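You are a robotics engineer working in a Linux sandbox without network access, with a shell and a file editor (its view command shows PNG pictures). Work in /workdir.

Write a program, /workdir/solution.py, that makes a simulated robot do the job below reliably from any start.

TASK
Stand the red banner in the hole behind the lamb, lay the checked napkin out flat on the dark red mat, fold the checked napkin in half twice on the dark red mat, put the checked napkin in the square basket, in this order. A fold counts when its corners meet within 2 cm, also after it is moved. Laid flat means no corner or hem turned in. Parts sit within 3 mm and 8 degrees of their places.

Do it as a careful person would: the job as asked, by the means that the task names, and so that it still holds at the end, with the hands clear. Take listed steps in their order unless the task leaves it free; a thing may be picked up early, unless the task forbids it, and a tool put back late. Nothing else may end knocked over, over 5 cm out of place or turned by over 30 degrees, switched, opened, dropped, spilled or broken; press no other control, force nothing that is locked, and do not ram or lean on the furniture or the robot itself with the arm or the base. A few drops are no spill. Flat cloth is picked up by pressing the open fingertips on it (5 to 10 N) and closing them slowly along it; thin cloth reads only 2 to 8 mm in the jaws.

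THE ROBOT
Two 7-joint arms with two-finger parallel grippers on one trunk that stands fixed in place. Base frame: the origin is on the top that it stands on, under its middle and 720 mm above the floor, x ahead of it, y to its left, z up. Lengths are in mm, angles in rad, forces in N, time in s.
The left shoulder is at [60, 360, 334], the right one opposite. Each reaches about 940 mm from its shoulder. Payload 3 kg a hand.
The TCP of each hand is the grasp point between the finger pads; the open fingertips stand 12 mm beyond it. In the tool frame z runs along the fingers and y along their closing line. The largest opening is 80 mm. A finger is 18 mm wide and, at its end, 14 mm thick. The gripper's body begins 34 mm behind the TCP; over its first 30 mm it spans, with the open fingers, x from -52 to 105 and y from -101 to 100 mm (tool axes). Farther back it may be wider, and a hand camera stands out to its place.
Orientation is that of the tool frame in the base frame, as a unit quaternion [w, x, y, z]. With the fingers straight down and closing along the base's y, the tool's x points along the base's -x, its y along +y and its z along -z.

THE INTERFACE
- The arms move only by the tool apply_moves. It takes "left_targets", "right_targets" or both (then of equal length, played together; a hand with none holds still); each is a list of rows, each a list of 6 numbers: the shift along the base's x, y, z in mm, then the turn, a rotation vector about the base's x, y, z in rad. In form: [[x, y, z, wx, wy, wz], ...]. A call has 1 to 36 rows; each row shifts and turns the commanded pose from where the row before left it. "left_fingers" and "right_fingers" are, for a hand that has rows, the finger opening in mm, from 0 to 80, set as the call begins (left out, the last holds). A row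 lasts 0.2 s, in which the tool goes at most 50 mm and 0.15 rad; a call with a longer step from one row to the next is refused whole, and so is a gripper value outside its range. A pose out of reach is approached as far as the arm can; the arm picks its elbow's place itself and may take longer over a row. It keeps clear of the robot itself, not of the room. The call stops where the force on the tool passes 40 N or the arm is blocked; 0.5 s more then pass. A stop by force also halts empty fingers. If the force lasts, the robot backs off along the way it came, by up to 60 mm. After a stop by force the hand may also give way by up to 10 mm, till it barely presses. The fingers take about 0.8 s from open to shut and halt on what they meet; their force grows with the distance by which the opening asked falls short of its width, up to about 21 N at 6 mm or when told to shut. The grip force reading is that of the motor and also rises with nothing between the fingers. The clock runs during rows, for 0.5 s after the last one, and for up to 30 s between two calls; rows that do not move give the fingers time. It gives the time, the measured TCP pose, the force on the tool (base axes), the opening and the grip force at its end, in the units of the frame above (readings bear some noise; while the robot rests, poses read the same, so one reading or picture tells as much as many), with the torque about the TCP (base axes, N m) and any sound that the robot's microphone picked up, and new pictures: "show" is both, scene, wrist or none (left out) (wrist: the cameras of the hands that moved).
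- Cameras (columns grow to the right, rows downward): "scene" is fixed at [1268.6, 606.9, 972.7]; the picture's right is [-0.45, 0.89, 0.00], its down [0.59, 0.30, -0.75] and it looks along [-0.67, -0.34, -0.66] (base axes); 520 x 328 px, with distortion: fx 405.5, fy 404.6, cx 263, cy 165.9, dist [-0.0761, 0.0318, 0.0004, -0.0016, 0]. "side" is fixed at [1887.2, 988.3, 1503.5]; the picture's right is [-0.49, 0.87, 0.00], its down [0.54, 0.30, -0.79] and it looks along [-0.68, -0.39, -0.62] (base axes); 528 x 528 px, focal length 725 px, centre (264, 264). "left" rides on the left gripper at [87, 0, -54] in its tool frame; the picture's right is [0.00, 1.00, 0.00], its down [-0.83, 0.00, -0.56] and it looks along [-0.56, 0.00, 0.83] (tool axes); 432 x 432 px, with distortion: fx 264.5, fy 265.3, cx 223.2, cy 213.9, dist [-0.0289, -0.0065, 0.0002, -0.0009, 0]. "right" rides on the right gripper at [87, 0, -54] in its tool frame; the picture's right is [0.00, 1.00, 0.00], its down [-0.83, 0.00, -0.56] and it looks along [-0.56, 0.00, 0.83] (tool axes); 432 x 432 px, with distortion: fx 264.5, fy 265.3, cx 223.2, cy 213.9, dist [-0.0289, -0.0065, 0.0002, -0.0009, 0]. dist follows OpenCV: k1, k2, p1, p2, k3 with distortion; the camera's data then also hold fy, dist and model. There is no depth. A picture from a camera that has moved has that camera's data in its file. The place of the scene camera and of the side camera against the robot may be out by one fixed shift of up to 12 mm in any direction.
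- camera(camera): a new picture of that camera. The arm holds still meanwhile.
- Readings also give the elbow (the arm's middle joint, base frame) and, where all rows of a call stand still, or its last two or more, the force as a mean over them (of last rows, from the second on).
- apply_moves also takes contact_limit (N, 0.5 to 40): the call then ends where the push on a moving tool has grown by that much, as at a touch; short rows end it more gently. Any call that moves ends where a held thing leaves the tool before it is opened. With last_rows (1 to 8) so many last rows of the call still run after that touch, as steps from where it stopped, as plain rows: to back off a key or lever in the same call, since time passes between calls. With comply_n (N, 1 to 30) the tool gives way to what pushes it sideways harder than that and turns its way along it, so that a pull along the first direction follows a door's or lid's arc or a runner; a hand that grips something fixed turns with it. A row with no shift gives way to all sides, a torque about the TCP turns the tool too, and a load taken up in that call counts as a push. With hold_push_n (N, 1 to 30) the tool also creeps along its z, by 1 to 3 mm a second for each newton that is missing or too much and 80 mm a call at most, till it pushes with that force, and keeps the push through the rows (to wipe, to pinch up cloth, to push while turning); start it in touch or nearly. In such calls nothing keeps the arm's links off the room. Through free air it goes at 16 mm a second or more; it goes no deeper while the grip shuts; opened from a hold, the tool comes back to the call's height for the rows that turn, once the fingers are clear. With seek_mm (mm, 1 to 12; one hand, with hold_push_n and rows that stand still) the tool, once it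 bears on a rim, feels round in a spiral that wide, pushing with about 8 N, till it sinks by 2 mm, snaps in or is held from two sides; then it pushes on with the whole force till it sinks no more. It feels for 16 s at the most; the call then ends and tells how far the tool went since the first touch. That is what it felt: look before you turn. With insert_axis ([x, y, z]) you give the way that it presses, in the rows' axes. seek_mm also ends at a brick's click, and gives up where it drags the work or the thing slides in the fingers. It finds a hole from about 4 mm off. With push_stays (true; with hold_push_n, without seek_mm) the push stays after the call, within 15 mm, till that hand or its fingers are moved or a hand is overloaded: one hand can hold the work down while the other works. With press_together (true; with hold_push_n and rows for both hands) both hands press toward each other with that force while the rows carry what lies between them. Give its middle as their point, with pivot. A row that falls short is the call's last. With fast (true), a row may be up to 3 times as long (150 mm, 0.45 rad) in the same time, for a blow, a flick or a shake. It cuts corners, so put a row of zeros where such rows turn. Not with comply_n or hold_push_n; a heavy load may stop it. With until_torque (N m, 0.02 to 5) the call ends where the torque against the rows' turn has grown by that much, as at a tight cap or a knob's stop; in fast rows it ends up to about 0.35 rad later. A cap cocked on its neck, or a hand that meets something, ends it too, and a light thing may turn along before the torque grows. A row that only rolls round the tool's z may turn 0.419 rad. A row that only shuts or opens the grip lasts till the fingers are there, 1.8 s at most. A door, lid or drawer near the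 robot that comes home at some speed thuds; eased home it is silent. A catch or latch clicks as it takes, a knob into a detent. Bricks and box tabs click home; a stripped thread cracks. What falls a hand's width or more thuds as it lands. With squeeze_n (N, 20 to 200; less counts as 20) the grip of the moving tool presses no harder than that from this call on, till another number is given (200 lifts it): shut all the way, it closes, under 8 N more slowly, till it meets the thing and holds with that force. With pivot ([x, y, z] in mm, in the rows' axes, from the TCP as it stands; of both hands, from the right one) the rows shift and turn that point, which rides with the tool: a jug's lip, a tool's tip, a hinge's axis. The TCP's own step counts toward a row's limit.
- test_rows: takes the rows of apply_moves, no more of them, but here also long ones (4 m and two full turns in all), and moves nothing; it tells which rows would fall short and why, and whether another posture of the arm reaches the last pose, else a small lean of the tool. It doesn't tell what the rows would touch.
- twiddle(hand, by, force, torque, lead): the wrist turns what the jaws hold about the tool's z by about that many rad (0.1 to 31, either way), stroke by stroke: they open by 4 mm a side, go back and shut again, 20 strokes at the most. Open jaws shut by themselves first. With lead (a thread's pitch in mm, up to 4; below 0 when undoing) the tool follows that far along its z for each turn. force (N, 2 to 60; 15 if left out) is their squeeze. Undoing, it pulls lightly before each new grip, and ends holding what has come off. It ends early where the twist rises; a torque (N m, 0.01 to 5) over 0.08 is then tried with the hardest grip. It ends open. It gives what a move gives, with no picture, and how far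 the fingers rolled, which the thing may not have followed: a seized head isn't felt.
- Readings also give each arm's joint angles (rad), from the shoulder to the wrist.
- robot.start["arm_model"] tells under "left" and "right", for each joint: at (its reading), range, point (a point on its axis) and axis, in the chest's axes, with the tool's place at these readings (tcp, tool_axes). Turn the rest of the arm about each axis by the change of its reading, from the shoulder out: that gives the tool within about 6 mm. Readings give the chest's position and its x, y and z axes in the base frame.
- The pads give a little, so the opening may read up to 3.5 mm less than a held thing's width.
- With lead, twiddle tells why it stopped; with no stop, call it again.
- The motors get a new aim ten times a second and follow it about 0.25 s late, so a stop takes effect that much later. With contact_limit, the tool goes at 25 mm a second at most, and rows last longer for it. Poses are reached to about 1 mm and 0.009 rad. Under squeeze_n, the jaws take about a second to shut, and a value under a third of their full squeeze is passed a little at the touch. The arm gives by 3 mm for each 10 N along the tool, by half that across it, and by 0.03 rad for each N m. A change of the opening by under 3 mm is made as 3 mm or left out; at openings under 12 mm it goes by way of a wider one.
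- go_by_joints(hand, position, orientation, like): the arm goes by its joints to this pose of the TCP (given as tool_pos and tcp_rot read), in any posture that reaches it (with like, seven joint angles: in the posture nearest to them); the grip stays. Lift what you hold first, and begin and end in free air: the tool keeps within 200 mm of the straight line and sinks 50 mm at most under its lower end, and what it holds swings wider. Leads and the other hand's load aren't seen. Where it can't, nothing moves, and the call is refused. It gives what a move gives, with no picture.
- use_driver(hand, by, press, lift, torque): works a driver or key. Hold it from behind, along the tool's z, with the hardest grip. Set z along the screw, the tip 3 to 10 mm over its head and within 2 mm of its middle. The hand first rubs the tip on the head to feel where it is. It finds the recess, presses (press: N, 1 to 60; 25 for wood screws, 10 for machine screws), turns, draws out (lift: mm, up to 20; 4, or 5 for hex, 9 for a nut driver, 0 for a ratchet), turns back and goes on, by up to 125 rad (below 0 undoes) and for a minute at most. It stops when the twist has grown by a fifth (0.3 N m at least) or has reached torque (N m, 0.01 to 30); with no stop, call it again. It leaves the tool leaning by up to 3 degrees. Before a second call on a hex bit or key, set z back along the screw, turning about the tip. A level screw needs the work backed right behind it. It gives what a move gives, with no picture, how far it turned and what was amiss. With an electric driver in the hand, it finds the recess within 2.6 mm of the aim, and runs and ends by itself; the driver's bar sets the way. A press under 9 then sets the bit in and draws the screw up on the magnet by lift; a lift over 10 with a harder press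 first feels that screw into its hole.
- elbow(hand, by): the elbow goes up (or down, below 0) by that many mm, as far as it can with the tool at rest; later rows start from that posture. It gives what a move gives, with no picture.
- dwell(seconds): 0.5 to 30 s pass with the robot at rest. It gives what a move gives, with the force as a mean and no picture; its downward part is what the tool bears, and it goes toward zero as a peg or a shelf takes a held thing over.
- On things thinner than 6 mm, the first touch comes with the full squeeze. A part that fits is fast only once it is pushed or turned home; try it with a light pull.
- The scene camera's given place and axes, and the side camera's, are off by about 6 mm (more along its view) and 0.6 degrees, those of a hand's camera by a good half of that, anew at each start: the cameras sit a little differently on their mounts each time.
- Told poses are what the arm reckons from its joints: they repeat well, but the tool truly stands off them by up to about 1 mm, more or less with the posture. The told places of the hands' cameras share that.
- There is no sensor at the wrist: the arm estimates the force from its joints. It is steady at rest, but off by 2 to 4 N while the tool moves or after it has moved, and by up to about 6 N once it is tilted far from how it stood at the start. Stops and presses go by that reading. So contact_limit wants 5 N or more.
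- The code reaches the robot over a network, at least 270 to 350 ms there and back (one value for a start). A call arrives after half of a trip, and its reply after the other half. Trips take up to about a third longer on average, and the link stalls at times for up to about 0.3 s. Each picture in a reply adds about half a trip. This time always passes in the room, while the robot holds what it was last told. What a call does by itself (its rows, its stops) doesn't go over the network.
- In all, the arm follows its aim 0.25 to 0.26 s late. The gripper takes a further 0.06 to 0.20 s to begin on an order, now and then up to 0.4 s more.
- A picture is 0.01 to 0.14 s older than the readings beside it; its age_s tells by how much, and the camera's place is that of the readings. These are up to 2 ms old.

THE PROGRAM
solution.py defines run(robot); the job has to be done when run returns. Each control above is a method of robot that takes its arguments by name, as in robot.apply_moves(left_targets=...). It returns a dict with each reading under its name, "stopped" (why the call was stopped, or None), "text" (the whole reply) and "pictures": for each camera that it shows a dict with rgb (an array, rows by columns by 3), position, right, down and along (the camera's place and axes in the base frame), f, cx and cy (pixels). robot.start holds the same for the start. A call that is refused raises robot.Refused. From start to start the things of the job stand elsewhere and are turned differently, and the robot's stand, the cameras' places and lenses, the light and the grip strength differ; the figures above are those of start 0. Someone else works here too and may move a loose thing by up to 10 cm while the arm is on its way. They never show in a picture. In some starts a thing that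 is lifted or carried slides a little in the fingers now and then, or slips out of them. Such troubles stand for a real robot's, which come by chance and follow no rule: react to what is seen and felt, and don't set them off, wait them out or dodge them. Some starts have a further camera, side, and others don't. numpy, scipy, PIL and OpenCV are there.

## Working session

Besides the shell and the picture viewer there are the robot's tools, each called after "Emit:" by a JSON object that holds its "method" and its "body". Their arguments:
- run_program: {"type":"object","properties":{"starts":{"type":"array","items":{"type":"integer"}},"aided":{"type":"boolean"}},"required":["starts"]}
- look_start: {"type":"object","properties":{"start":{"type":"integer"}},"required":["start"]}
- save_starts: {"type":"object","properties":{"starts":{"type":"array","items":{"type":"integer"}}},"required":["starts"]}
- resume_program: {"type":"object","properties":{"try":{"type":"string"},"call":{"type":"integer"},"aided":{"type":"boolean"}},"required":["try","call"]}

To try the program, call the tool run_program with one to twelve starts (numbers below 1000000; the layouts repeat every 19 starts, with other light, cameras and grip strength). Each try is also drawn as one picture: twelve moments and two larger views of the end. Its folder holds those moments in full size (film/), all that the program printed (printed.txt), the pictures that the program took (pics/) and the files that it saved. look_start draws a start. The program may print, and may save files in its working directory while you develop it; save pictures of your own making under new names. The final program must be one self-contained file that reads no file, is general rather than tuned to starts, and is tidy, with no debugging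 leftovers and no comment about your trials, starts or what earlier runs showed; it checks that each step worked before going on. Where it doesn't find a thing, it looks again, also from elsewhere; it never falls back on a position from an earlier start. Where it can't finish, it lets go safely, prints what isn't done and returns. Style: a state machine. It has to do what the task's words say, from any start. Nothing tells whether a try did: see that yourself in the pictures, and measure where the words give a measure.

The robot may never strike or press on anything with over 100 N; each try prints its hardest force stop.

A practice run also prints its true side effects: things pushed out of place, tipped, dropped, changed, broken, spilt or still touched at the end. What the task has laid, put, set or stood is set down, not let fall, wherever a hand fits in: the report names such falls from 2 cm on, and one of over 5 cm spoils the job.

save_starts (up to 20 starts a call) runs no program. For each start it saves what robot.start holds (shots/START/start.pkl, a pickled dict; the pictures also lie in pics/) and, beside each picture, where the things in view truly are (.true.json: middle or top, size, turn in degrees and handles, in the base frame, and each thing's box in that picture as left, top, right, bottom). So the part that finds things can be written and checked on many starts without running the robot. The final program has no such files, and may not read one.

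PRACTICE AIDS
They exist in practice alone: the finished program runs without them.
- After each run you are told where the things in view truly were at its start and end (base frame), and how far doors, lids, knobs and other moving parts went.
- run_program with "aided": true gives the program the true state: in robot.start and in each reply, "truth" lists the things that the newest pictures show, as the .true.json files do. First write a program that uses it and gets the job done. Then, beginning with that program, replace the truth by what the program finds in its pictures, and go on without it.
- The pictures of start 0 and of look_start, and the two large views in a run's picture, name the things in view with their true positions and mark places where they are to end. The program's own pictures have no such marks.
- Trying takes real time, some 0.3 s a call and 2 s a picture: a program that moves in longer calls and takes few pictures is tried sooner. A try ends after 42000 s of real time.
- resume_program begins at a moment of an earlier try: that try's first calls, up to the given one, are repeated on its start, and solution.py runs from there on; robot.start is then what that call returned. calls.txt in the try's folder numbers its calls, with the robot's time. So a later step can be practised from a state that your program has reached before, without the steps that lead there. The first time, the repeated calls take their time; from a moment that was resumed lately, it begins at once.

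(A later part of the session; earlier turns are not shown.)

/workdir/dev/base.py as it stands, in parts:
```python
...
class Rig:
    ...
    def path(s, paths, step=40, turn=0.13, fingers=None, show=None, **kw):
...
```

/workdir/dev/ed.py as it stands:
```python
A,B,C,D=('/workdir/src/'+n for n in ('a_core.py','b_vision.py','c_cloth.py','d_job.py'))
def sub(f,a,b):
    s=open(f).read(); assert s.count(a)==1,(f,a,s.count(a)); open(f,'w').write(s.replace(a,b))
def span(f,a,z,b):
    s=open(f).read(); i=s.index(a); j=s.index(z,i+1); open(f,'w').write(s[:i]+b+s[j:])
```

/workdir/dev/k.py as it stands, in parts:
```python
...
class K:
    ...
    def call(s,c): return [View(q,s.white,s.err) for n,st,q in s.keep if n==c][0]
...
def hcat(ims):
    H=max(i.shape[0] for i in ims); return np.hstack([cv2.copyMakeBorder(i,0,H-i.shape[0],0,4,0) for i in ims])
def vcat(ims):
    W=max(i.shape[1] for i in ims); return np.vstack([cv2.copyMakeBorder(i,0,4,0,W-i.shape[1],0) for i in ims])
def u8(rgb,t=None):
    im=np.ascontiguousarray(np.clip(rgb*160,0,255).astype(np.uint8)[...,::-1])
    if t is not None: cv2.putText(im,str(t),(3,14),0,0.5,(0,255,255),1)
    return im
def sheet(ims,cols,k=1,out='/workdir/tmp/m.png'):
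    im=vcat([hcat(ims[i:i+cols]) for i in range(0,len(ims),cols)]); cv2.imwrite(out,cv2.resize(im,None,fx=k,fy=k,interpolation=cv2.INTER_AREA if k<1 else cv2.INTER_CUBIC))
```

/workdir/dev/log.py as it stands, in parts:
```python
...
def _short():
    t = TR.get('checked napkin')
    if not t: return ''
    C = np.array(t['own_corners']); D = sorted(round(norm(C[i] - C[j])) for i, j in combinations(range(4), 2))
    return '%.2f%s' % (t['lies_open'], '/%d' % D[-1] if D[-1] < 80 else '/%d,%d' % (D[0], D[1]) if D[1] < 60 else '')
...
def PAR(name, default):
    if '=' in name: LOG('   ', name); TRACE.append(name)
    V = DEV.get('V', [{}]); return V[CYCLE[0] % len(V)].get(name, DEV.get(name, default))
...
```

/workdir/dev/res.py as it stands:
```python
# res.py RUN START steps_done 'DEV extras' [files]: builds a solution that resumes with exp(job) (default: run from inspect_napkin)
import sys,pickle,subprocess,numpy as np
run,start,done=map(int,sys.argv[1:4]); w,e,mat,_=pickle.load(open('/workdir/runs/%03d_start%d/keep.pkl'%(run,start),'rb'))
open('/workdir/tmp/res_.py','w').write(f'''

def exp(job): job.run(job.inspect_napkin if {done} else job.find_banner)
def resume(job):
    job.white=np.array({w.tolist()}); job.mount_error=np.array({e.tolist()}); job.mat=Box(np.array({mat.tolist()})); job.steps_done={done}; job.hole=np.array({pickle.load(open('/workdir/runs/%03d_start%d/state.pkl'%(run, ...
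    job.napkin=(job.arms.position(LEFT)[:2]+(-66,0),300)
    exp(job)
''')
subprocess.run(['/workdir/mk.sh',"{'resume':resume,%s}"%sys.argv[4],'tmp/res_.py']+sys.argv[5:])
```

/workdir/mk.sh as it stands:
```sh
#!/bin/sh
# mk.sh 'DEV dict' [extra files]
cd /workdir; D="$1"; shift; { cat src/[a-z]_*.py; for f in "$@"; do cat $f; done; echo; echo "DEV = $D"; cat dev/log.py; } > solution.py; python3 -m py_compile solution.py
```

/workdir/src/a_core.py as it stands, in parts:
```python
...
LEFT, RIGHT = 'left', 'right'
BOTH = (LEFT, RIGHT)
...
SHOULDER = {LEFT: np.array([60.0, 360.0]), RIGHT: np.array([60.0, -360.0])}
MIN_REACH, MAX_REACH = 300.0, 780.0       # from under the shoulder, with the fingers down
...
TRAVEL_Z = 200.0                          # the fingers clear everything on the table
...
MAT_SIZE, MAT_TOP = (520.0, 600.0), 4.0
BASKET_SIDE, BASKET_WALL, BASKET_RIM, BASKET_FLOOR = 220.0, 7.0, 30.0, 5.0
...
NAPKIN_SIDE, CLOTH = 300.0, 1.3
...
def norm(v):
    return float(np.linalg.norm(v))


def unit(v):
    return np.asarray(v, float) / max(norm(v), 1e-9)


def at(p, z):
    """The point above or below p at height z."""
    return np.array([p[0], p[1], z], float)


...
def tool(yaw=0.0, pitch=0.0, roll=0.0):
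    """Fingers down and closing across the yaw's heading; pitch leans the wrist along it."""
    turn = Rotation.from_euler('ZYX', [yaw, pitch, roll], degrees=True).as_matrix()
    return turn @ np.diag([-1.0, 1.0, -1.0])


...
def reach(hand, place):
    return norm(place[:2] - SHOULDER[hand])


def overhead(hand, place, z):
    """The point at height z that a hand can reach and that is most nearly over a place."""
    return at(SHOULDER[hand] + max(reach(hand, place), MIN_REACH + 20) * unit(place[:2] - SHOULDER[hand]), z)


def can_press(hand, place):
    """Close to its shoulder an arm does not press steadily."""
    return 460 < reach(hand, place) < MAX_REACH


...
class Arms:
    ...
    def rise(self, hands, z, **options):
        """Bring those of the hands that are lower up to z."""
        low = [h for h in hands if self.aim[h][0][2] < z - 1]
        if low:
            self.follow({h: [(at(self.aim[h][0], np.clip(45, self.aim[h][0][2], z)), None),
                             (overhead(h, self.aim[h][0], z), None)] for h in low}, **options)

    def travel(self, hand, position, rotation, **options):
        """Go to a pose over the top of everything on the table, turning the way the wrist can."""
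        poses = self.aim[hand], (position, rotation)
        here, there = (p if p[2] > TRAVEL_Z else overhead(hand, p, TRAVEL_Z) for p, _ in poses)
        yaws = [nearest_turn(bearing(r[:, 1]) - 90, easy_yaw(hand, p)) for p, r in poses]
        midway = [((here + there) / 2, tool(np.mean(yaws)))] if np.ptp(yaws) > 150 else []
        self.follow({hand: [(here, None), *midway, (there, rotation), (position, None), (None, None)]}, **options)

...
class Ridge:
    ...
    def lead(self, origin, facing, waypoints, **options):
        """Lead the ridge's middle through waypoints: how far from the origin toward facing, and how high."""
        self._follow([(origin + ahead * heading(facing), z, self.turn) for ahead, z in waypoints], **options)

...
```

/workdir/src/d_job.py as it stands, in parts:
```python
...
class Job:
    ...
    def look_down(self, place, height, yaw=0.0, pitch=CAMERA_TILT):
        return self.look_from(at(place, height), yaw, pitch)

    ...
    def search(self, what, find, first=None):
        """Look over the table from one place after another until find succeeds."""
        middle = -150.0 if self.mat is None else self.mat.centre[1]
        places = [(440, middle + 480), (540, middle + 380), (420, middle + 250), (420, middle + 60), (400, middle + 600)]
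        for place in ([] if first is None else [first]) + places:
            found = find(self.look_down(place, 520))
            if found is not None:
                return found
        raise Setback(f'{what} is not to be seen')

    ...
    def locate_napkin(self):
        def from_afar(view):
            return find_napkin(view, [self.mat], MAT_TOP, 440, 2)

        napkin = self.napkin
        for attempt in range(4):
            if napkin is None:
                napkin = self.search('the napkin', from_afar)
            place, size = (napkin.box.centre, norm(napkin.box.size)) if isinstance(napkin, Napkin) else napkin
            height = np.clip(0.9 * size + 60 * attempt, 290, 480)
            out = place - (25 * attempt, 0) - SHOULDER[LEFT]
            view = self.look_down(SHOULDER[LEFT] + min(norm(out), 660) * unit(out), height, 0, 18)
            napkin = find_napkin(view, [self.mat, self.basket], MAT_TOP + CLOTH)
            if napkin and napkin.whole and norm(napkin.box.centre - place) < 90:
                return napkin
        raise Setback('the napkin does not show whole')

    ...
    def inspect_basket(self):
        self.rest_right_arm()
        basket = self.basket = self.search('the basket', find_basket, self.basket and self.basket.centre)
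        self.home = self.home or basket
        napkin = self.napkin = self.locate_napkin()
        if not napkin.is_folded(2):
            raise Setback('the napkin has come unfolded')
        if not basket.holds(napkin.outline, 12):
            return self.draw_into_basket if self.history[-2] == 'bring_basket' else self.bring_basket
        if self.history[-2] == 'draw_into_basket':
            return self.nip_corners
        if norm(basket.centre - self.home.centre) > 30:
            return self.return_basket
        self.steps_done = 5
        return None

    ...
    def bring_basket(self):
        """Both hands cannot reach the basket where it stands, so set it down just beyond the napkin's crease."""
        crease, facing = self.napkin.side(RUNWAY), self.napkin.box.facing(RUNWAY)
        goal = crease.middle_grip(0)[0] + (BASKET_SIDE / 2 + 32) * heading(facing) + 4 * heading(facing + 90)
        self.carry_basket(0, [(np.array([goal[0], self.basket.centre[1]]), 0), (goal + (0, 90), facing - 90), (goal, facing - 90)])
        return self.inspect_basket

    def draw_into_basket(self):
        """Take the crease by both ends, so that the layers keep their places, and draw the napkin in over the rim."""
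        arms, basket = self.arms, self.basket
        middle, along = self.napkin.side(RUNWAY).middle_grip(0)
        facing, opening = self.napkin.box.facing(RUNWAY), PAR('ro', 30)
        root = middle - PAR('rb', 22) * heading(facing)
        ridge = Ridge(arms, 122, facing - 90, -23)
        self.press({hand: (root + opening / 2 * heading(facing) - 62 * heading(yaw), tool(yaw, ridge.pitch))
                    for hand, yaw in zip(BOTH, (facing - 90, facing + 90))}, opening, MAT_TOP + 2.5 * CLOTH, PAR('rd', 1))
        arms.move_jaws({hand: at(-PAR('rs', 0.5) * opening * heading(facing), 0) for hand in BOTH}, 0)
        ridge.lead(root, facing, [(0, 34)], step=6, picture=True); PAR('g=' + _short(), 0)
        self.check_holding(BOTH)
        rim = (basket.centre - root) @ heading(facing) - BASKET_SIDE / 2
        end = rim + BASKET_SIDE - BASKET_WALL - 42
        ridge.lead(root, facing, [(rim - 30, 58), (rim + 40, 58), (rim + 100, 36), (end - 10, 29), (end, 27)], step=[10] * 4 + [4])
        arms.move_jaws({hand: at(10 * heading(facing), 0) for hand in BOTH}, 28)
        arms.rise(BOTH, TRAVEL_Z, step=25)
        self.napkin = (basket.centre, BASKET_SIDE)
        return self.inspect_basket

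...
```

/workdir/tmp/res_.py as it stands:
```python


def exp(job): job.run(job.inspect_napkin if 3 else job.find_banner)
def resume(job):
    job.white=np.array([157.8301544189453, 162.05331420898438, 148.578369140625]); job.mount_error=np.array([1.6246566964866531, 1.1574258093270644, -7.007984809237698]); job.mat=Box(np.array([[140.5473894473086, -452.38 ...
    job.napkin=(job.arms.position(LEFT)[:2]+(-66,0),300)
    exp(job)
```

```bash
cd /workdir; cut -c1-170 runs/108_start197/log.txt
```

```text
== inspect_napkin after call 0
  #1 t224 l [530.5, -44.5, 212.0] F[-1, 0, 2] w80.1 j0.3 
      plaster lamb [274.0, 198.0, 40.0] 173.0 0 [0.0, 80.0]
      easter banner [340.0, 175.0, 71.0] -37.0 4 [1.0, 141.0]
      nap H c0=627,11,5 c1=329,10,16 top16 3-0 (-7,-6,0) 2-1 (-7,0,-11)
      dark red mat [402.0, -154.0, 2.0] -90.0 0 [0.0, 4.0]
      banner block [405.0, 243.0, 12.0] -95.0 0 [0.0, 24.0]
  #2 t226 l [522.5, -63.0, 275.2] F[0, 0, 0] w80.1 j0.3 
   seen share 0.494 box [312. 156.] sides [(151, 6, 89), (304, 5, 79), (151, 3, 86), (306, 4, 83)] corners [[618.0, -141.0], [625.0, 10.0], [321.0, 12.0], [311.0, -139.0]
== fold_again after call 2
  #3 t231 l [471.1, 8.8, 199.1] F[0, 0, -1] w46.1 j0.6 
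  #4 t236 r [471.6, -115.0, 201.0] F[2, 0, -1] w46.2 j-0.7 
  #5 elbow right -0.721 -0.721 [471.5, -115.0, 201.1]
  #6 t239 l [470.6, 8.7, 49.5] F[-1, 1, -1] w46.1 j0.5 | r [471.0, -115.0, 51.3] F[1, 1, 0] w46.2 j-0.6 
  #7 t242 l [471.7, 8.9, 20.2] F[-3, 1, 5] w46.1 j0.5 | r [471.7, -115.0, 20.2] F[1, 1, 6] w46.4 j-0.6 
  #8 t249 l [472.2, 9.1, 20.3] F[-1, 0, 4] w2.7 j0.5 | r [472.1, -115.2, 20.5] F[0, 1, 6] w3.1 j-0.6 
  #9 t251 l [471.3, 8.8, 33.9] F[-1, 0, -1] w2.7 j0.5 | r [471.3, -114.8, 34.0] F[1, 2, -2] w2.0 j-0.6 
  #10 t253 l [471.2, 9.4, 170.8] F[-1, 0, -1] w2.7 j0.6 | r [471.4, -114.8, 170.2] F[2, 2, -3] w2.0 j-0.7 
  #11 t258 l [251.0, -160.8, 170.8] F[0, 1, 0] w2.7 j-0.2 | r [340.0, -250.0, 169.8] F[2, 2, -2] w2.0 j-0.8 
  #12 t264 l [410.6, -2.3, 24.5] F[-3, -2, 7] w3.9 j-0.5 | r [499.8, -90.3, 22.5] F[0, 0, 0] w2.0 j-0.6 
  #13 t265 l [414.0, 2.3, 22.4] F[-2, 1, 0] w16.0 j-0.5 | r [503.1, -87.2, 21.9] F[1, 0, -1] w16.2 j-0.6 
  #14 t266 l [417.5, 5.6, 22.3] F[-2, 1, 0] w27.9 j-0.5 | r [507.4, -83.6, 22.1] F[1, 1, -1] w28.2 j-0.6 
  #15 t269 l [417.4, 6.3, 199.6] F[-2, 2, 0] w27.9 j0.9 | r [506.8, -83.7, 200.1] F[2, 1, -3] w28.2 j-0.9 
== inspect_napkin after call 15
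  #16 t274 r [479.7, -480.9, 300.9] F[0, 1, 0] w28.2 j-0.7 
  #17 t278 l [475.2, -91.4, 211.8] F[0, 0, 1] w80.1 j0.7 
      nap Q20 c1=322,-97,18 top23 rel3,2,1 (6,-12,1) (4,-17,2) (9,-13,13)
   seen share 0.264 box [160. 167.] sides [(147, 7, 107), (143, 6, 91), (169, 13, 115), (151, 7, 86)] corners [[522.0, -101.0], [426.0, 10.0], [316.0, -81.0], [422.0, -21
== nip_corners after call 17
  #18 t280 l [378.8, -82.7, 69.8] F[0, -2, 1] w80.1 j0.7 
    s16=0.28/20
  #19 t283 l [321.9, -91.3, 49.3] F[-1, 1, 2] w46.1 j0.5 
  #20 t285 l [322.2, -91.6, 17.2] F[-1, 1, 0] w46.1 j0.4 
  #21 t288 l [322.2, -91.6, 17.2] F[-1, 1, 0] w2.4 j0.4 
  #22 t289 l [322.2, -91.6, 17.2] F[-1, 1, 0] w30.3 j0.4 
  #23 t291 l [321.5, -90.8, 52.1] F[-2, 0, 0] w30.3 j0.5 
  #24 t294 l [384.8, -93.1, 69.6] F[0, 0, 0] w79.7 j0.6 
      nap Q16 c1=320,-94,22 top27 rel3,2,1 (3,-6,-8) (2,-6,-7) (5,-6,8)
    s8=0.27/16
== inspect_basket after call 24
  #25 t298 l [482.1, 325.7, 426.4] F[-1, 0, 1] w79.7 j0.4 
      square basket [361.0, 413.0, 15.0] -90.0 0 [0.0, 30.0]
  #26 t302 l [487.5, -96.6, 211.6] F[0, 0, 1] w79.7 j0.6 
   seen share 0.255 box [153. 162.] sides [(153, 6, 87), (151, 7, 98), (153, 3, 93), (153, 5, 80)] corners [[414.0, -207.0], [521.0, -98.0], [420.0, 14.0], [311.0, -93.0]
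== bring_basket after call 26
  #27 t307 l [467.5, 411.9, 66.2] F[-2, 0, 0] w26.2 j0.2 
  #28 t310 l [468.0, 411.9, 21.5] F[0, 1, 0] w26.2 j0.1 
  #29 t311 l [467.9, 411.9, 21.7] F[0, 0, 1] w4.9 j0.1 
  #30 t319 l [647.5, 8.7, 65.9] F[-2, 1, -2] w4.9 j0.4 
  #31 t322 l [648.2, -9.7, 25.9] F[-1, 0, 0] w4.9 j0.4 
  #32 t323 l [647.8, -9.6, 25.8] F[-1, 1, 0] w21.9 j0.4 
  #33 t325 l [647.3, -9.3, 80.3] F[-1, 0, 0] w21.9 j0.4 
== inspect_basket after call 33
  #34 t330 l [615.5, 57.5, 401.7] F[1, -2, 0] w80.1 j0.2  left hand out of reach, approached as far as the arm can: row 21 (row 21: the arm is stretched; short by 13.0 mm
      square basket [572.0, 66.0, 19.0] -134.0 0 [4.0, 34.0]
   seen share 0.255 box [153. 162.] sides [(153, 6, 87), (151, 7, 98), (153, 3, 93), (153, 5, 80)] corners [[414.0, -207.0], [521.0, -98.0], [420.0, 14.0], [311.0, -93.0]
  #35 t332 l [615.6, 57.4, 401.9] F[1, -2, 0] w44.0 j0.2 | r [479.9, -480.6, 300.4] F[-1, 1, 0] w44.2 j-0.7 
  #36 t333 l [615.6, 57.4, 401.9] F[1, -1, 0] w80.1 j0.2 | r [479.9, -480.6, 300.4] F[-1, 1, 0] w80.1 j-0.7 
== inspect_napkin after call 36
  #37 t337 l [481.7, -95.3, 212.4] F[1, 0, 0] w80.1 j0.3 
   seen share 0.256 box [153. 162.] sides [(153, 6, 87), (151, 7, 98), (153, 2, 92), (153, 4, 82)] corners [[414.0, -207.0], [522.0, -98.0], [420.0, 14.0], [312.0, -94.0]
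== nip_corners after call 37
  #38 t339 l [374.5, -92.9, 69.6] F[-1, 0, 1] w80.1 j0.3 
    s8=0.27/16
  #39 t341 l [327.1, -91.5, 49.8] F[-1, 0, 1] w46.1 j0.2 
  #40 t344 l [326.7, -91.3, 17.4] F[0, 0, 2] w46.1 j0.2 
  #41 t347 l [327.0, -91.4, 17.3] F[0, 0, 2] w2.7 j0.2 
  #42 t348 l [327.0, -91.4, 17.2] F[0, 0, 1] w29.8 j0.2 
  #43 t349 l [326.5, -91.1, 51.8] F[-1, 1, 0] w29.8 j0.2 
  #44 t352 l [389.6, -90.4, 68.9] F[-1, -1, 0] w80.1 j0.2 
      nap Q13 c1=320,-91,21 top33 rel3,2,1 (5,-8,-8) (1,-9,-6) (2,-7,5)
    s9=0.26/13
== inspect_basket after call 44
  #45 t356 l [609.5, 63.6, 423.1] F[0, -2, 1] w80.1 j0.2  left hand out of reach, approached as far as the arm can: row 11 (row 11: the arm is stretched; short by 4.0 mm 
  #46 t360 l [479.3, -96.6, 208.4] F[0, -1, 1] w80.1 j0.2 
   seen share 0.249 box [162. 152.] sides [(153, 7, 97), (143, 6, 93), (147, 6, 72), (157, 2, 89)] corners [[523.0, -96.0], [414.0, 12.0], [312.0, -88.0], [406.0, -200.0]
== bring_basket after call 46
  #47 t366 l [640.6, -11.7, 66.8] F[-1, 0, 1] w25.8 j0.4 
  #48 t368 l [640.8, -11.2, 22.4] F[-1, 0, 2] w25.8 j0.3 
  #49 t370 l [641.0, -11.4, 22.5] F[-1, -1, 2] w4.9 j0.3 
  #50 t377 l [641.9, -17.8, 22.5] F[0, 1, 0] w4.9 j0.4 
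  #51 t378 l [641.9, -17.9, 22.6] F[0, 1, 1] w21.9 j0.4 
  #52 t380 l [641.6, -17.5, 76.7] F[-1, 2, 0] w21.9 j0.4 
== inspect_basket after call 52
  #53 t386 l [611.7, 56.9, 410.9] F[0, -1, -1] w80.1 j0.2  left hand out of reach, approached as far as the arm can: row 22 (row 22: the arm is stretched; short by 13.0 m
      square basket [574.0, 66.0, 19.0] -137.0 0 [4.0, 34.0]
   seen share 0.249 box [162. 152.] sides [(153, 7, 97), (143, 6, 93), (147, 6, 72), (157, 2, 89)] corners [[523.0, -96.0], [414.0, 12.0], [312.0, -88.0], [406.0, -200.0]
  #54 t387 l [611.5, 56.7, 410.7] F[0, -1, -1] w44.0 j0.2 | r [480.0, -480.3, 300.2] F[0, 1, 1] w44.0 j-0.7 
  #55 t389 l [611.6, 56.7, 410.6] F[0, -1, -1] w80.1 j0.2 | r [480.0, -480.3, 300.2] F[0, 1, 1] w80.1 j-0.7 
== inspect_napkin after call 55
  #56 t392 l [481.6, -91.1, 211.5] F[0, 0, 0] w80.1 j0.2 
   seen share 0.247 box [162. 152.] sides [(153, 7, 97), (143, 6, 92), (147, 6, 70), (156, 2, 88)] corners [[522.0, -96.0], [413.0, 12.0], [311.0, -88.0], [406.0, -200.0]
== nip_corners after call 56
  #57 t395 l [373.4, -90.6, 69.5] F[0, 1, 0] w80.1 j0.2 
    s9=0.26/13
  #58 t397 l [328.0, -88.5, 49.6] F[0, 0, 1] w46.1 j0.1 
  #59 t399 l [328.9, -88.5, 17.0] F[0, 0, 3] w46.1 j0.1 
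  #60 t402 l [328.5, -88.0, 17.0] F[0, 1, 4] w3.2 j0.1 
  #61 t404 l [328.3, -88.9, 17.3] F[-1, -2, 3] w29.8 j0.1 
  #62 t405 l [328.1, -87.9, 51.4] F[-1, 0, 1] w30.3 j0.1 
  #63 t408 l [391.9, -90.8, 68.9] F[0, -1, 2] w80.1 j0.1 
      nap Q19 c1=316,-93,27 top33 rel3,2,1 (5,-5,-10) (2,-4,-10) (0,-9,8)
    s11=0.26/19
== inspect_basket after call 63
  #64 t412 l [610.1, 58.6, 420.1] F[-1, -2, 1] w80.1 j0.1  left hand out of reach, approached as far as the arm can: row 11 (row 11: the arm is stretched; short by 9.0 mm
  #65 t415 l [475.0, -93.3, 205.3] F[2, 0, 0] w80.1 j0.1 
   seen share 0.247 box [162. 153.] sides [(155, 8, 96), (150, 9, 93), (148, 9, 65), (156, 3, 86)] corners [[522.0, -96.0], [412.0, 13.0], [305.0, -92.0], [405.0, -200.0]
== bring_basket after call 65
  #66 t419 l [644.7, 134.3, 63.5] F[0, 1, 1] w26.4 j0.0 
  #67 t422 l [645.3, 134.2, 21.3] F[-4, 3, 9] w26.5 j0.0 
  #68 t423 l [645.9, 134.9, 21.7] F[-4, 1, 3] w4.9 j0.0 stopped in row 1 (left hand): the force on the tool passed its limit at 40 N (the readings are from after the stop
  #69 t424 l [646.3, 134.9, 21.7] F[-3, 1, 1] w4.9 j0.0 
  #70 t426 l [646.3, 134.9, 21.7] F[-1, 1, 1] w44.0 j0.0 | r [479.9, -480.6, 300.8] F[0, 0, 0] w44.0 j-0.7 
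  #71 t427 l [646.0, 135.0, 90.4] F[-1, 0, -1] w44.0 j0.0 
  #72 t428 l [646.3, 134.8, 90.4] F[-1, 0, -1] w80.1 j0.0 | r [479.9, -480.7, 300.7] F[0, 0, 0] w80.1 j-0.7 
  #73 t430 l [646.2, 135.0, 199.6] F[-1, 0, 0] w80.1 j0.0 
== inspect_napkin after call 73
  #74 t433 l [480.6, -89.5, 212.4] F[0, 0, 2] w80.1 j0.1 
      square basket [568.0, 61.0, 19.0] -138.0 0 [4.0, 34.0]
   seen share 0.246 box [162. 153.] sides [(154, 8, 96), (150, 8, 92), (148, 10, 65), (156, 3, 86)] corners [[521.0, -96.0], [411.0, 13.0], [304.0, -92.0], [405.0, -200.0
== nip_corners after call 74
  #75 t436 l [367.3, -94.5, 69.3] F[1, -1, 1] w80.1 j0.1 
    s11=0.26/19
  #76 t438 l [326.2, -89.4, 48.7] F[0, 1, 1] w46.1 j0.1 
  #77 t440 l [325.6, -89.2, 18.0] F[0, 1, 2] w46.1 j0.1 
  #78 t443 l [325.6, -89.2, 18.1] F[0, 1, 2] w3.1 j0.1 
  #79 t444 l [325.6, -89.2, 18.0] F[-1, 1, 2] w30.1 j0.1 
  #80 t446 l [325.3, -88.8, 52.7] F[-1, 2, 1] w30.1 j0.1 
  #81 t449 l [388.7, -92.0, 71.0] F[0, 0, 1] w79.7 j0.0 
      nap Q18 c1=314,-95,26 top33 rel3,2,1 (6,-4,-11) (1,-4,-11) (-1,-9,5)
    s12=0.26/18
== inspect_basket after call 81
  #82 t452 l [609.4, 64.2, 422.8] F[1, -1, 1] w79.7 j-0.0  left hand out of reach, approached as far as the arm can: row 11 (row 11: the arm is stretched; short by 6.0 mm
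  #83 t456 l [475.5, -91.5, 208.7] F[-1, 0, 2] w79.7 j0.0 
   seen share 0.247 box [161. 153.] sides [(155, 7, 94), (152, 9, 91), (148, 12, 64), (156, 3, 87)] corners [[521.0, -95.0], [409.0, 13.0], [301.0, -95.0], [405.0, -200.0
== bring_basket after call 83
  #84 t460 l [639.7, 130.2, 66.7] F[-1, 1, 1] w26.2 j-0.0 
  #85 t462 l [639.9, 129.6, 22.1] F[0, 0, 2] w26.2 j-0.0 
  #86 t464 l [640.0, 129.8, 22.3] F[0, 1, 2] w4.9 j-0.0 
  #87 t471 l [637.3, -16.1, 22.2] F[-2, 1, 0] w4.9 j0.3 
  #88 t473 l [637.2, -15.9, 22.1] F[-2, 1, 2] w21.9 j0.3 
  #89 t475 l [637.5, -15.9, 76.8] F[0, 1, 1] w21.9 j0.3 
== inspect_basket after call 89
  #90 t480 l [605.0, 61.3, 423.0] F[0, -2, 0] w80.1 j0.0 
      square basket [560.0, 59.0, 19.0] 134.0 0 [4.0, 34.0]
  #91 t484 l [472.7, -91.1, 208.2] F[0, 0, 1] w80.1 j0.1 
   seen share 0.247 box [162. 153.] sides [(155, 7, 94), (153, 8, 91), (148, 12, 63), (157, 3, 85)] corners [[521.0, -95.0], [409.0, 13.0], [301.0, -95.0], [405.0, -201.0
== draw_into_basket after call 91
  #92 t488 l [415.4, 2.2, 196.2] F[-1, 1, 2] w30.3 j0.1 
  #93 t494 r [505.7, -86.6, 199.8] F[2, 0, 0] w30.3 j-0.9 
  #94 elbow right -0.935 -0.712 [506.3, -87.5, 200.4]
  #95 t498 l [415.5, 2.2, 48.1] F[-1, 2, 2] w30.3 j-0.0 | r [506.6, -87.8, 52.6] F[1, 2, -1] w30.3 j-0.5 
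  #96 t499 l [420.2, 2.5, 32.5] F[-1, 1, 2] w30.3 j-0.0 | r [506.1, -86.5, 32.4] F[1, 1, 1] w30.3 j-0.5 stopped in row 4 (left hand): the force on the tool passed its lim
      nap Q19 c1=314,-95,27 top33 rel3,2,1 (6,-4,-11) (1,-4,-11) (-1,-9,6)
  #97 t502 l [420.2, 2.6, 32.5] F[-1, 1, 1] w44.2 j-0.0 | r [506.0, -86.8, 32.5] F[1, 0, 0] w44.0 j-0.5 
      nap Q18 c1=314,-95,26 top33 rel3,2,1 (6,-4,-11) (1,-4,-11) (-1,-9,5)
      square basket [565.0, 63.0, 19.0] 133.0 0 [4.0, 34.0]
  #98 t503 l [420.1, 3.0, 90.0] F[-1, 2, 1] w44.2 j0.0 | r [505.8, -86.5, 89.7] F[2, 1, -1] w44.2 j-0.6 
  #99 t505 l [419.9, 2.7, 89.5] F[-1, 2, 1] w80.1 j0.0 | r [506.2, -86.7, 89.8] F[2, 0, -1] w80.1 j-0.6 
  #100 t507 l [419.6, 2.7, 200.0] F[0, 1, 0] w80.1 j0.2 | r [505.5, -86.4, 200.3] F[1, 0, -2] w80.1 j-0.7 
== inspect_napkin after call 100
  #101 t513 r [479.4, -479.8, 300.2] F[0, 2, 0] w80.1 j-0.6 
  #102 t516 l [479.3, -89.9, 212.1] F[-1, 2, 1] w80.1 j0.2 
   seen share 0.248 box [161. 153.] sides [(154, 7, 95), (153, 9, 90), (149, 12, 62), (157, 2, 85)] corners [[521.0, -94.0], [409.0, 13.0], [301.0, -95.0], [405.0, -201.0
== nip_corners after call 102
  #103 t519 l [364.4, -96.4, 69.7] F[0, 0, 0] w80.1 j0.3 
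    s11=0.26/18
  #104 t521 l [325.3, -91.6, 49.2] F[-1, 0, 0] w46.1 j0.2 
  #105 t524 l [324.7, -91.9, 17.2] F[-1, 1, 2] w46.1 j0.1 
  #106 t526 l [324.7, -91.7, 17.2] F[-1, 1, 0] w3.1 j0.1 
  #107 t528 l [324.7, -91.7, 17.2] F[-2, 1, 1] w30.1 j0.1 
  #108 t529 l [324.4, -91.3, 52.2] F[-1, 1, 0] w30.1 j0.2 
  #109 t532 l [387.9, -93.1, 69.2] F[0, 0, 0] w80.1 j0.2 
      nap Q20 c1=313,-99,27 top32 rel3,2,1 (6,-5,-10) (2,-6,-10) (-1,-13,7)
    s14=0.26/20
== inspect_basket after call 109
  #110 t536 l [599.6, 58.2, 426.1] F[0, -2, 2] w80.1 j0.1 
  #111 t539 l [478.4, -90.5, 211.6] F[0, 0, 2] w80.1 j0.1 
   seen share 0.247 box [153. 162.] sides [(158, 3, 84), (155, 6, 93), (154, 8, 91), (147, 14, 64)] corners [[407.0, -202.0], [520.0, -92.0], [406.0, 12.0], [300.0, -100.
== bring_basket after call 111
  #112 t543 l [641.0, 135.9, 69.4] F[-2, 1, 1] w26.0 j0.0 
  #113 t546 l [641.2, 135.5, 24.6] F[0, 1, 2] w26.0 j0.0 
  #114 t547 l [641.1, 135.7, 24.8] F[0, 2, 2] w4.9 j0.0 
  #115 t554 l [638.7, -8.0, 25.1] F[-1, 1, -1] w4.9 j0.3 
  #116 t556 l [638.7, -8.0, 25.2] F[-1, 1, 1] w21.9 j0.3 
  #117 t558 l [638.5, -7.5, 80.1] F[0, 2, 2] w21.9 j0.3 
== inspect_basket after call 117
  #118 t563 l [603.7, 66.4, 426.1] F[1, -2, 0] w80.1 j0.1 
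      square basket [562.0, 67.0, 19.0] 46.0 0 [4.0, 34.0]
  #119 t566 l [476.5, -92.9, 211.1] F[-1, -1, 0] w80.1 j0.1 
   seen share 0.248 box [153. 161.] sides [(158, 3, 85), (155, 6, 92), (154, 9, 91), (148, 13, 63)] corners [[407.0, -201.0], [521.0, -92.0], [405.0, 12.0], [299.0, -100.
== draw_into_basket after call 119
  #120 t570 l [415.1, 2.2, 199.4] F[-2, 2, 1] w30.3 j0.2 
  #121 t577 r [503.7, -84.2, 199.7] F[0, 0, -1] w29.6 j-0.7 
  #122 elbow right -0.728 -0.728 [503.7, -84.3, 199.8]
  #123 t580 l [415.4, 1.1, 51.5] F[0, 2, 2] w30.3 j-0.1 | r [504.3, -84.9, 51.9] F[1, 1, -1] w29.6 j-0.6 
  #124 t584 l [417.1, 2.6, 22.5] F[-2, 2, 6] w30.3 j-0.1 | r [504.9, -84.5, 21.5] F[1, 1, 1] w29.6 j-0.5 
      nap Q19 c1=313,-100,26 top33 rel3,2,1 (6,-6,-10) (2,-7,-9) (-1,-14,6)
  #125 t585 l [412.1, -1.9, 22.9] F[0, 3, 3] w15.3 j-0.1 | r [499.5, -89.3, 21.6] F[2, 1, 0] w15.6 j-0.5 
      nap Q19 c1=313,-100,24 top33 rel3,2,1 (7,-6,-11) (2,-9,-9) (-1,-15,4)
  #126 t588 l [406.0, -7.9, 22.6] F[0, 3, 4] w0.0 j-0.1 | r [494.7, -94.6, 21.7] F[2, 2, 0] w4.4 j-0.5 
      nap Q17 c1=310,-97,21 top31 rel3,2,1 (7,-6,-11) (1,-9,-9) (-1,-12,3)
  #127 t590 l [406.1, -7.9, 33.7] F[-2, 2, 2] w0.0 j-0.1 | r [494.7, -95.1, 34.2] F[2, 0, -3] w2.7 j-0.5 
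      nap Q18 c1=310,-98,22 top33 rel3,2,1 (7,-3,-12) (2,-7,-9) (-1,-10,3)
    g=0.25/18
  #128 t592 l [406.2, -7.9, 33.7] F[-2, 2, 2] w0.0 j-0.1 | r [494.7, -95.1, 34.2] F[2, 0, -3] w2.7 j-0.5 
  #129 t594 l [406.1, -7.9, 33.6] F[-2, 2, 2] w43.9 j-0.1 | r [494.7, -95.1, 34.2] F[2, 0, -3] w44.0 j-0.5 
      nap Q18 c1=310,-97,22 top31 rel3,2,1 (7,-4,-12) (2,-7,-9) (-1,-10,3)
  #130 t595 l [405.6, -7.3, 90.0] F[-1, 3, 0] w43.9 j-0.1 | r [494.4, -94.5, 90.2] F[2, 1, -1] w44.0 j-0.6 
  #131 t597 l [406.0, -7.0, 89.8] F[-1, 3, 1] w79.9 j-0.1 | r [494.5, -94.5, 90.0] F[2, 1, -1] w80.1 j-0.6 
  #132 t600 l [406.2, -6.8, 201.0] F[-1, 1, 2] w79.9 j-0.0 | r [494.3, -94.8, 201.0] F[2, 0, -1] w80.1 j-0.7 
== inspect_napkin after call 132
  #133 t605 r [479.6, -480.3, 301.1] F[0, 1, 1] w80.1 j-0.6 
  #134 t608 l [477.8, -90.2, 211.7] F[-1, 0, 1] w79.9 j-0.0 
   seen share 0.248 box [153. 157.] sides [(155, 3, 83), (151, 4, 86), (150, 6, 91), (150, 6, 62)] corners [[410.0, -204.0], [516.0, -92.0], [407.0, 13.0], [305.0, -97.0]
```

```bash
cd /workdir/dev; cat > lr.py <<'E'
# lr.py RUN[:start] slice size: left and right wrist pictures taken together (cropped), plus scene
from k import *
import os
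a=sys.argv[1].split(':'); S=int(sys.argv[3])
fs=sorted(glob.glob('/workdir/runs/%03d_start%s/pics/*_right.png'%(int(a[0]),a[1] if len(a)>1 else '*')))
fs=[f for f in fs if os.path.exists(f.replace('right','left'))]
fs=eval('fs[%s]'%sys.argv[2]); ims=[]
for f in fs:
    col=[cv2.resize(cv2.imread(f.replace('right',c))[200:400,70:370],(S,S*2//3),interpolation=cv2.INTER_AREA) for c in ('left','right')]
    im=np.vstack(col); cv2.putText(im,f.split('/')[-3][-3:]+':'+f.split('/')[-1][:3],(3,12),0,0.4,(0,255,255),1); ims.append(im)
sheet(ims,1320//S)
E
python3 lr.py 108 -10:-4 216; cp ../tmp/m.png ../tmp/m1.png; python3 - <<'E'
from k import *
k=K(108,197); ims=[u8(k.call(c).rgb)[40:330,60:380] for c in (17,26,119,134)]
cv2.imwrite('/workdir/tmp/m.png',vcat([cv2.imread('/workdir/tmp/m1.png'),hcat(ims)]))
E
```

```text
(no output)
```

View /workdir/tmp/m.png

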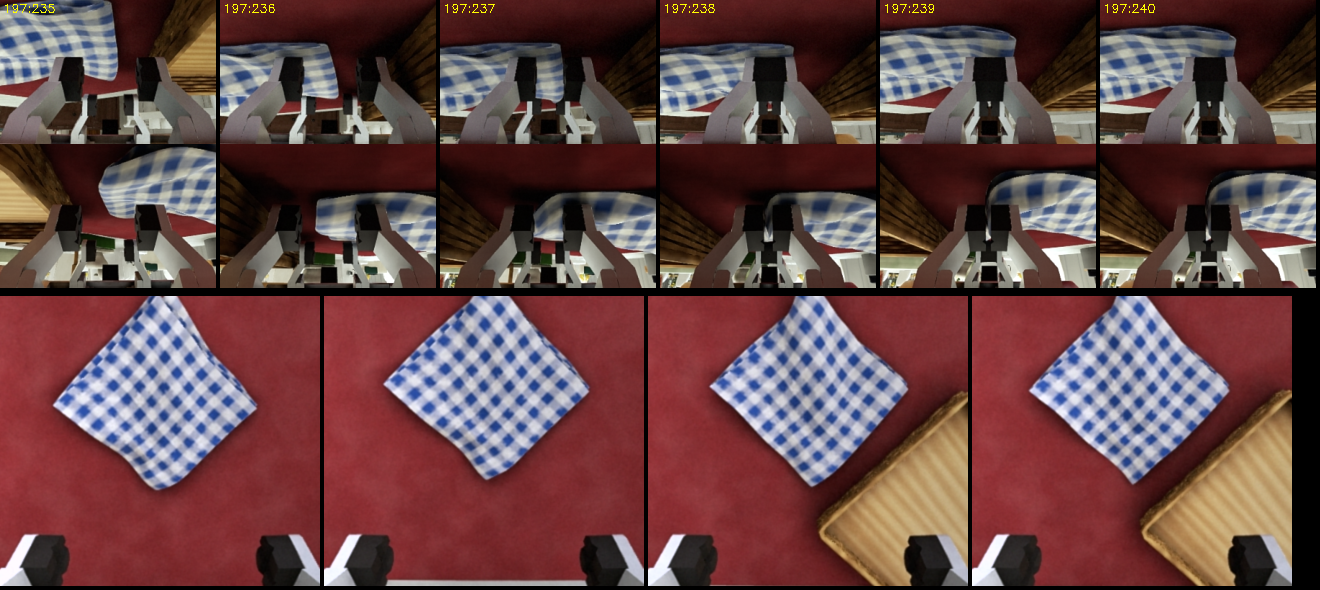

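```bash
cd /workdir/dev; cat > e23.py <<'E'
from ed import *
sub(D,"self.search('the basket', find_basket, self.basket and self.basket.centre)","self.search('the basket', find_basket, self.basket and self.basket.centre)")
sub(D,'''        for place in ([] if first is None else [first]) + places:''','''        for place in ([] if first is None else [within_reach(LEFT, first, 0, 520)]) + places:''')
sub(D,'''            out = place - (25 * attempt, 0) - SHOULDER[LEFT]
            view = self.look_down(SHOULDER[LEFT] + min(norm(out), 660) * unit(out), height, 0, 18)''','''            view = self.look_down(within_reach(LEFT, place - (25 * attempt, 0), 0, 660), height, 0, 18)''')
span(A,"def overhead(","def can_press",'''def within_reach(hand, place, least=MIN_REACH + 20, most=np.inf):
    """The nearest place that lies between those distances from a hand's shoulder."""
    return SHOULDER[hand] + np.clip(reach(hand, place), least, most) * unit(place[:2] - SHOULDER[hand])


''')
sub(A,"(overhead(h, self.aim[h][0], z), None)","(at(within_reach(h, self.aim[h][0]), z), None)")
sub(A,"overhead(hand, p, TRAVEL_Z)","at(within_reach(hand, p), TRAVEL_Z)")
sub(D,"(BASKET_SIDE / 2 + 32)","(BASKET_SIDE / 2 + PAR('gap',42))")
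sub(D,"PAR('ro', 30)","PAR('ro', 50)"); sub(D,"PAR('rb', 22)","PAR('rb', 42)")
sub(D,'''tool(yaw, ridge.pitch))
                    for hand, yaw in zip(BOTH, (facing - 90, facing + 90))}, opening, MAT_TOP + 2.5 * CLOTH, PAR('rd', 1))''','''tool(yaw, ridge.pitch, roll))
                    for hand, yaw, roll in ((LEFT, facing - 90, -PAR('rr',2)), (RIGHT, facing + 90, PAR('rr',2)))}, opening, MAT_TOP + 1.5 * CLOTH, PAR('rd', 0.5))''')
sub(D,"BASKET_WALL - 42","BASKET_WALL - PAR('end',56)")
sub(D,"        ridge.lead(root, facing, [(0, 34)], step=6, picture=True); PAR('g=' + _short(), 0)","        ridge.lead(root, facing, [(0, 34)], step=6, picture=True); PAR('g%.1f,%.1f=' % tuple(map(arms.opening, BOTH)) + _short(), 0)")
E
PYTHONPATH=. python3 e23.py; cd ..; python3 dev/res.py 108 197 4 "'stop':{'shake_out_napkin':1,'open_napkin':1,'spread_napkin':1,'inspect_napkin':2},'pics':['draw_into_basket']"; grep -n "^ *8[5-7]" runs/108_start197/calls.txt | cut -c1-150; head -3 runs/108_start197/calls.txt | cut -c1-200
```

```text
85:85 273.9 s apply_moves
86:86 277.8 s apply_moves
87:87 280.5 s apply_moves
1 3.7 s apply_moves
2 6.2 s apply_moves
3 10.2 s apply_moves
```

Emit:
{"method": "resume_program", "body": {"try": "108_start197", "call": 86, "aided": true}}

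```text
start 197: the program ran to its end; ended at 443 s after 54 calls; force stops 0; side effects: none; picture: runs/109_start197/film.png
truly, at the start (base frame, mm): plaster lamb middle [273.0, 198.0, 40.0], turned 173.0 degrees; easter banner middle [403.0, 216.0, 73.0], turned -95.0 degrees; checked napkin middle [599.0, 322.0, 11.0], its own corners [[504.0, 440.0, 1.0], [507.0, 224.0, 1.0], [690.0, 192.0, 1.0], [683.0, 427.0, 1.0]], 48% lying open; dark red mat top [402.0, -154.0, 4.0], turned -90.0 degrees; square basket top [361.0, 413.0, 5.0], turned -90.0 degrees; square basket middle [361.0, 413.0, 15.0], turned -90.0 degrees; white egg middle [546.0, 742.0, 71.0], turned 0.0 degrees; dark red mat middle [402.0, -154.0, 2.0], turned -90.0 degrees; banner block middle [405.0, 243.0, 12.0], turned -95.0 degrees; white egg middle [494.0, 794.0, 71.0], turned 0.0 degrees; dye bowl middle [290.0, 750.0, 80.0], turned 0.0 degrees
truly, at the end (base frame, mm): plaster lamb middle [274.0, 198.0, 40.0], turned 173.0 degrees; easter banner middle [340.0, 175.0, 71.0], turned -37.0 degrees; checked napkin middle [363.0, 408.0, 8.0], its own corners [[295.0, 322.0, 9.0], [306.0, 340.0, 19.0], [310.0, 329.0, 8.0], [306.0, 323.0, 7.0]], 27% lying open; dark red mat top [402.0, -154.0, 4.0], turned -90.0 degrees; square basket top [358.0, 414.0, 5.0], turned -90.0 degrees; square basket middle [358.0, 414.0, 15.0], turned -90.0 degrees; banner block middle [405.0, 243.0, 12.0], turned -95.0 degrees; small t-shirt middle [369.0, -584.0, 52.0], its own corners (two of the hem, then the upper outer ends) [[479.0, -559.0, 55.0], [476.0, -634.0, 49.0], [397.0, -651.0, 51.0], [400.0, -521.0, 52.0]], the middle of its top edge [480.0, -582.0, 51.0], 29% lying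 open; folded t-shirt middle [376.0, -582.0, 31.0], turned -89.0 degrees; folded t-shirt middle [387.0, -589.0, 10.0], turned -91.0 degrees; white egg middle [546.0, 742.0, 71.0], turned 0.0 degrees; dye bowl middle [290.0, 750.0, 80.0], turned 0.0 degrees; white egg middle [494.0, 794.0, 71.0], turned 0.0 degrees; dark red mat middle [402.0, -154.0, 2.0], turned -90.0 degrees
[0.28/20] s17=0.28/20 s0=0.27/25 nip_ [0.27/25] brin [0.27/25] g3.2,2.7=0.23/24 draw [0.27/27] s0=0.27/27 s0=0.27/22 nip_ [0.27/22] retu [0.27/23] t=442 real 281
```

```bash
cd /workdir; sed -n '/== draw/,/== return/p' runs/109_start197/log.txt | cut -c1-130 | grep -v seen; cd dev; python3 lr.py 109 : 216
```

```text
== draw_into_basket after call 19
  #20 t340 l [417.7, -6.7, 200.6] F[-1, 1, 1] w50.0 j0.4 
  #21 t345 r [501.7, -99.2, 199.7] F[1, 0, -1] w50.2 j-1.0 
  #22 elbow right -0.979 -0.759 [501.7, -99.2, 199.9]
  #23 t349 l [417.7, -6.6, 51.2] F[-1, 2, 0] w50.0 j0.3 | r [501.3, -99.2, 50.6] F[1, 0, -1] w50.2 j-0.6 
  #24 t352 l [419.1, -6.2, 21.0] F[0, 2, 2] w50.0 j0.2 | r [501.5, -98.1, 20.6] F[1, 0, 1] w50.2 j-0.5 
      nap Q23 c1=320,-87,31 top31 rel3,2,1 (3,-6,-5) (-1,-3,-1) (6,-1,18)
  #25 t354 l [414.9, -10.1, 21.1] F[1, 3, 3] w37.7 j0.2 | r [497.0, -102.1, 20.3] F[2, 1, 0] w37.2 j-0.5 
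      nap Q18 c1=319,-87,26 top30 rel3,2,1 (3,-6,-4) (0,-3,-2) (5,-1,14)
  #26 t356 l [410.9, -13.3, 21.5] F[1, 2, 2] w25.2 j0.2 | r [492.3, -106.4, 20.4] F[2, 2, 0] w25.2 j-0.5 
      nap Q20 c1=318,-85,26 top30 rel3,2,1 (3,-6,-4) (0,-4,-2) (5,2,15)
  #27 t358 l [405.6, -17.1, 21.6] F[1, 1, 3] w12.6 j0.2 | r [487.4, -110.0, 20.5] F[2, 2, -1] w11.6 j-0.5 
      nap Q20 c1=316,-87,25 top31 rel3,2,1 (3,-6,-4) (0,-5,-2) (5,2,15)
  #28 t360 l [401.5, -22.0, 21.7] F[2, 3, 5] w3.2 j0.2 | r [482.7, -114.2, 20.5] F[2, 2, 0] w2.7 j-0.5 
      nap Q20 c1=312,-90,23 top33 rel3,2,1 (3,-7,-3) (2,-7,-1) (7,3,14)
  #29 t362 l [400.5, -22.0, 33.3] F[-1, 2, 0] w3.2 j0.2 | r [482.3, -114.4, 33.9] F[1, 0, -2] w2.7 j-0.5 
      nap Q23 c1=315,-90,25 top46 rel3,2,1 (4,-7,-4) (4,-7,-1) (11,5,15)
    g3.2,2.7=0.23/24
  #30 t369 l [581.0, 137.0, 27.1] F[-2, 0, 3] w3.2 j0.4 | r [663.0, 44.6, 27.2] F[0, 0, -1] w2.7 j-0.5 
      nap Q26 c1=494,64,25 top39 rel3,2,1 (8,-6,-2) (15,-8,-1) (23,7,10)
  #31 t371 l [584.1, 140.4, 27.4] F[-2, 1, 2] w15.1 j0.4 | r [666.4, 48.1, 27.6] F[1, 0, -1] w15.8 j-0.5 
      nap Q25 c1=497,62,25 top38 rel3,2,1 (8,-6,-2) (15,-8,-1) (22,8,10)
  #32 t373 l [588.1, 143.6, 27.1] F[-3, 1, 2] w28.2 j0.4 | r [670.7, 51.6, 27.2] F[0, 0, -2] w27.9 j-0.5 
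      nap Q26 c1=497,59,25 top32 rel3,2,1 (8,-5,-2) (15,-7,-2) (23,9,10)
  #33 t376 l [587.6, 143.8, 199.4] F[-1, 2, -1] w28.2 j0.8 | r [669.9, 51.8, 200.1] F[0, 1, -2] w27.9 j-0.6 
      nap Q26 c1=497,59,25 top31 rel3,2,1 (8,-5,-2) (15,-7,-1) (23,9,10)
== inspect_basket after call 33
  #34 t382 r [479.5, -480.2, 300.7] F[0, 2, 0] w27.9 j-0.9 
  #35 t386 l [554.2, 104.0, 427.0] F[1, -1, -2] w79.9 j0.7 
  #36 t388 l [648.2, 64.6, 211.9] F[0, 1, 1] w79.9 j0.6 
== nip_corners after call 36
  #37 t391 l [532.3, 56.3, 69.6] F[-1, 0, 2] w79.9 j0.6 
    s0=0.27/27
  #38 t393 l [492.9, 59.8, 53.9] F[0, 1, 0] w38.4 j0.5 
  #39 t396 l [494.2, 58.9, 24.2] F[-1, 2, 5] w38.2 j0.4 
  #40 t398 l [494.3, 58.5, 24.3] F[-1, 1, 6] w1.9 j0.4 
  #41 t400 l [494.1, 58.4, 24.8] F[-1, 2, 1] w29.9 j0.4 
  #42 t402 l [493.7, 59.5, 51.9] F[-1, 0, -1] w29.9 j0.5 
  #43 t405 l [556.4, 66.0, 69.8] F[1, 0, 1] w79.6 j0.5 
      nap Q22 c1=493,56,22 top28 rel3,2,1 (8,-7,-2) (14,-6,-1) (20,4,9)
    s0=0.27/22
== inspect_basket after call 43
  #44 t408 l [554.8, 103.9, 426.9] F[-1, -1, 0] w79.6 j0.7 
  #45 t411 l [651.4, 57.7, 211.7] F[1, 0, 1] w79.6 j0.6 
== return_basket after call 45
```

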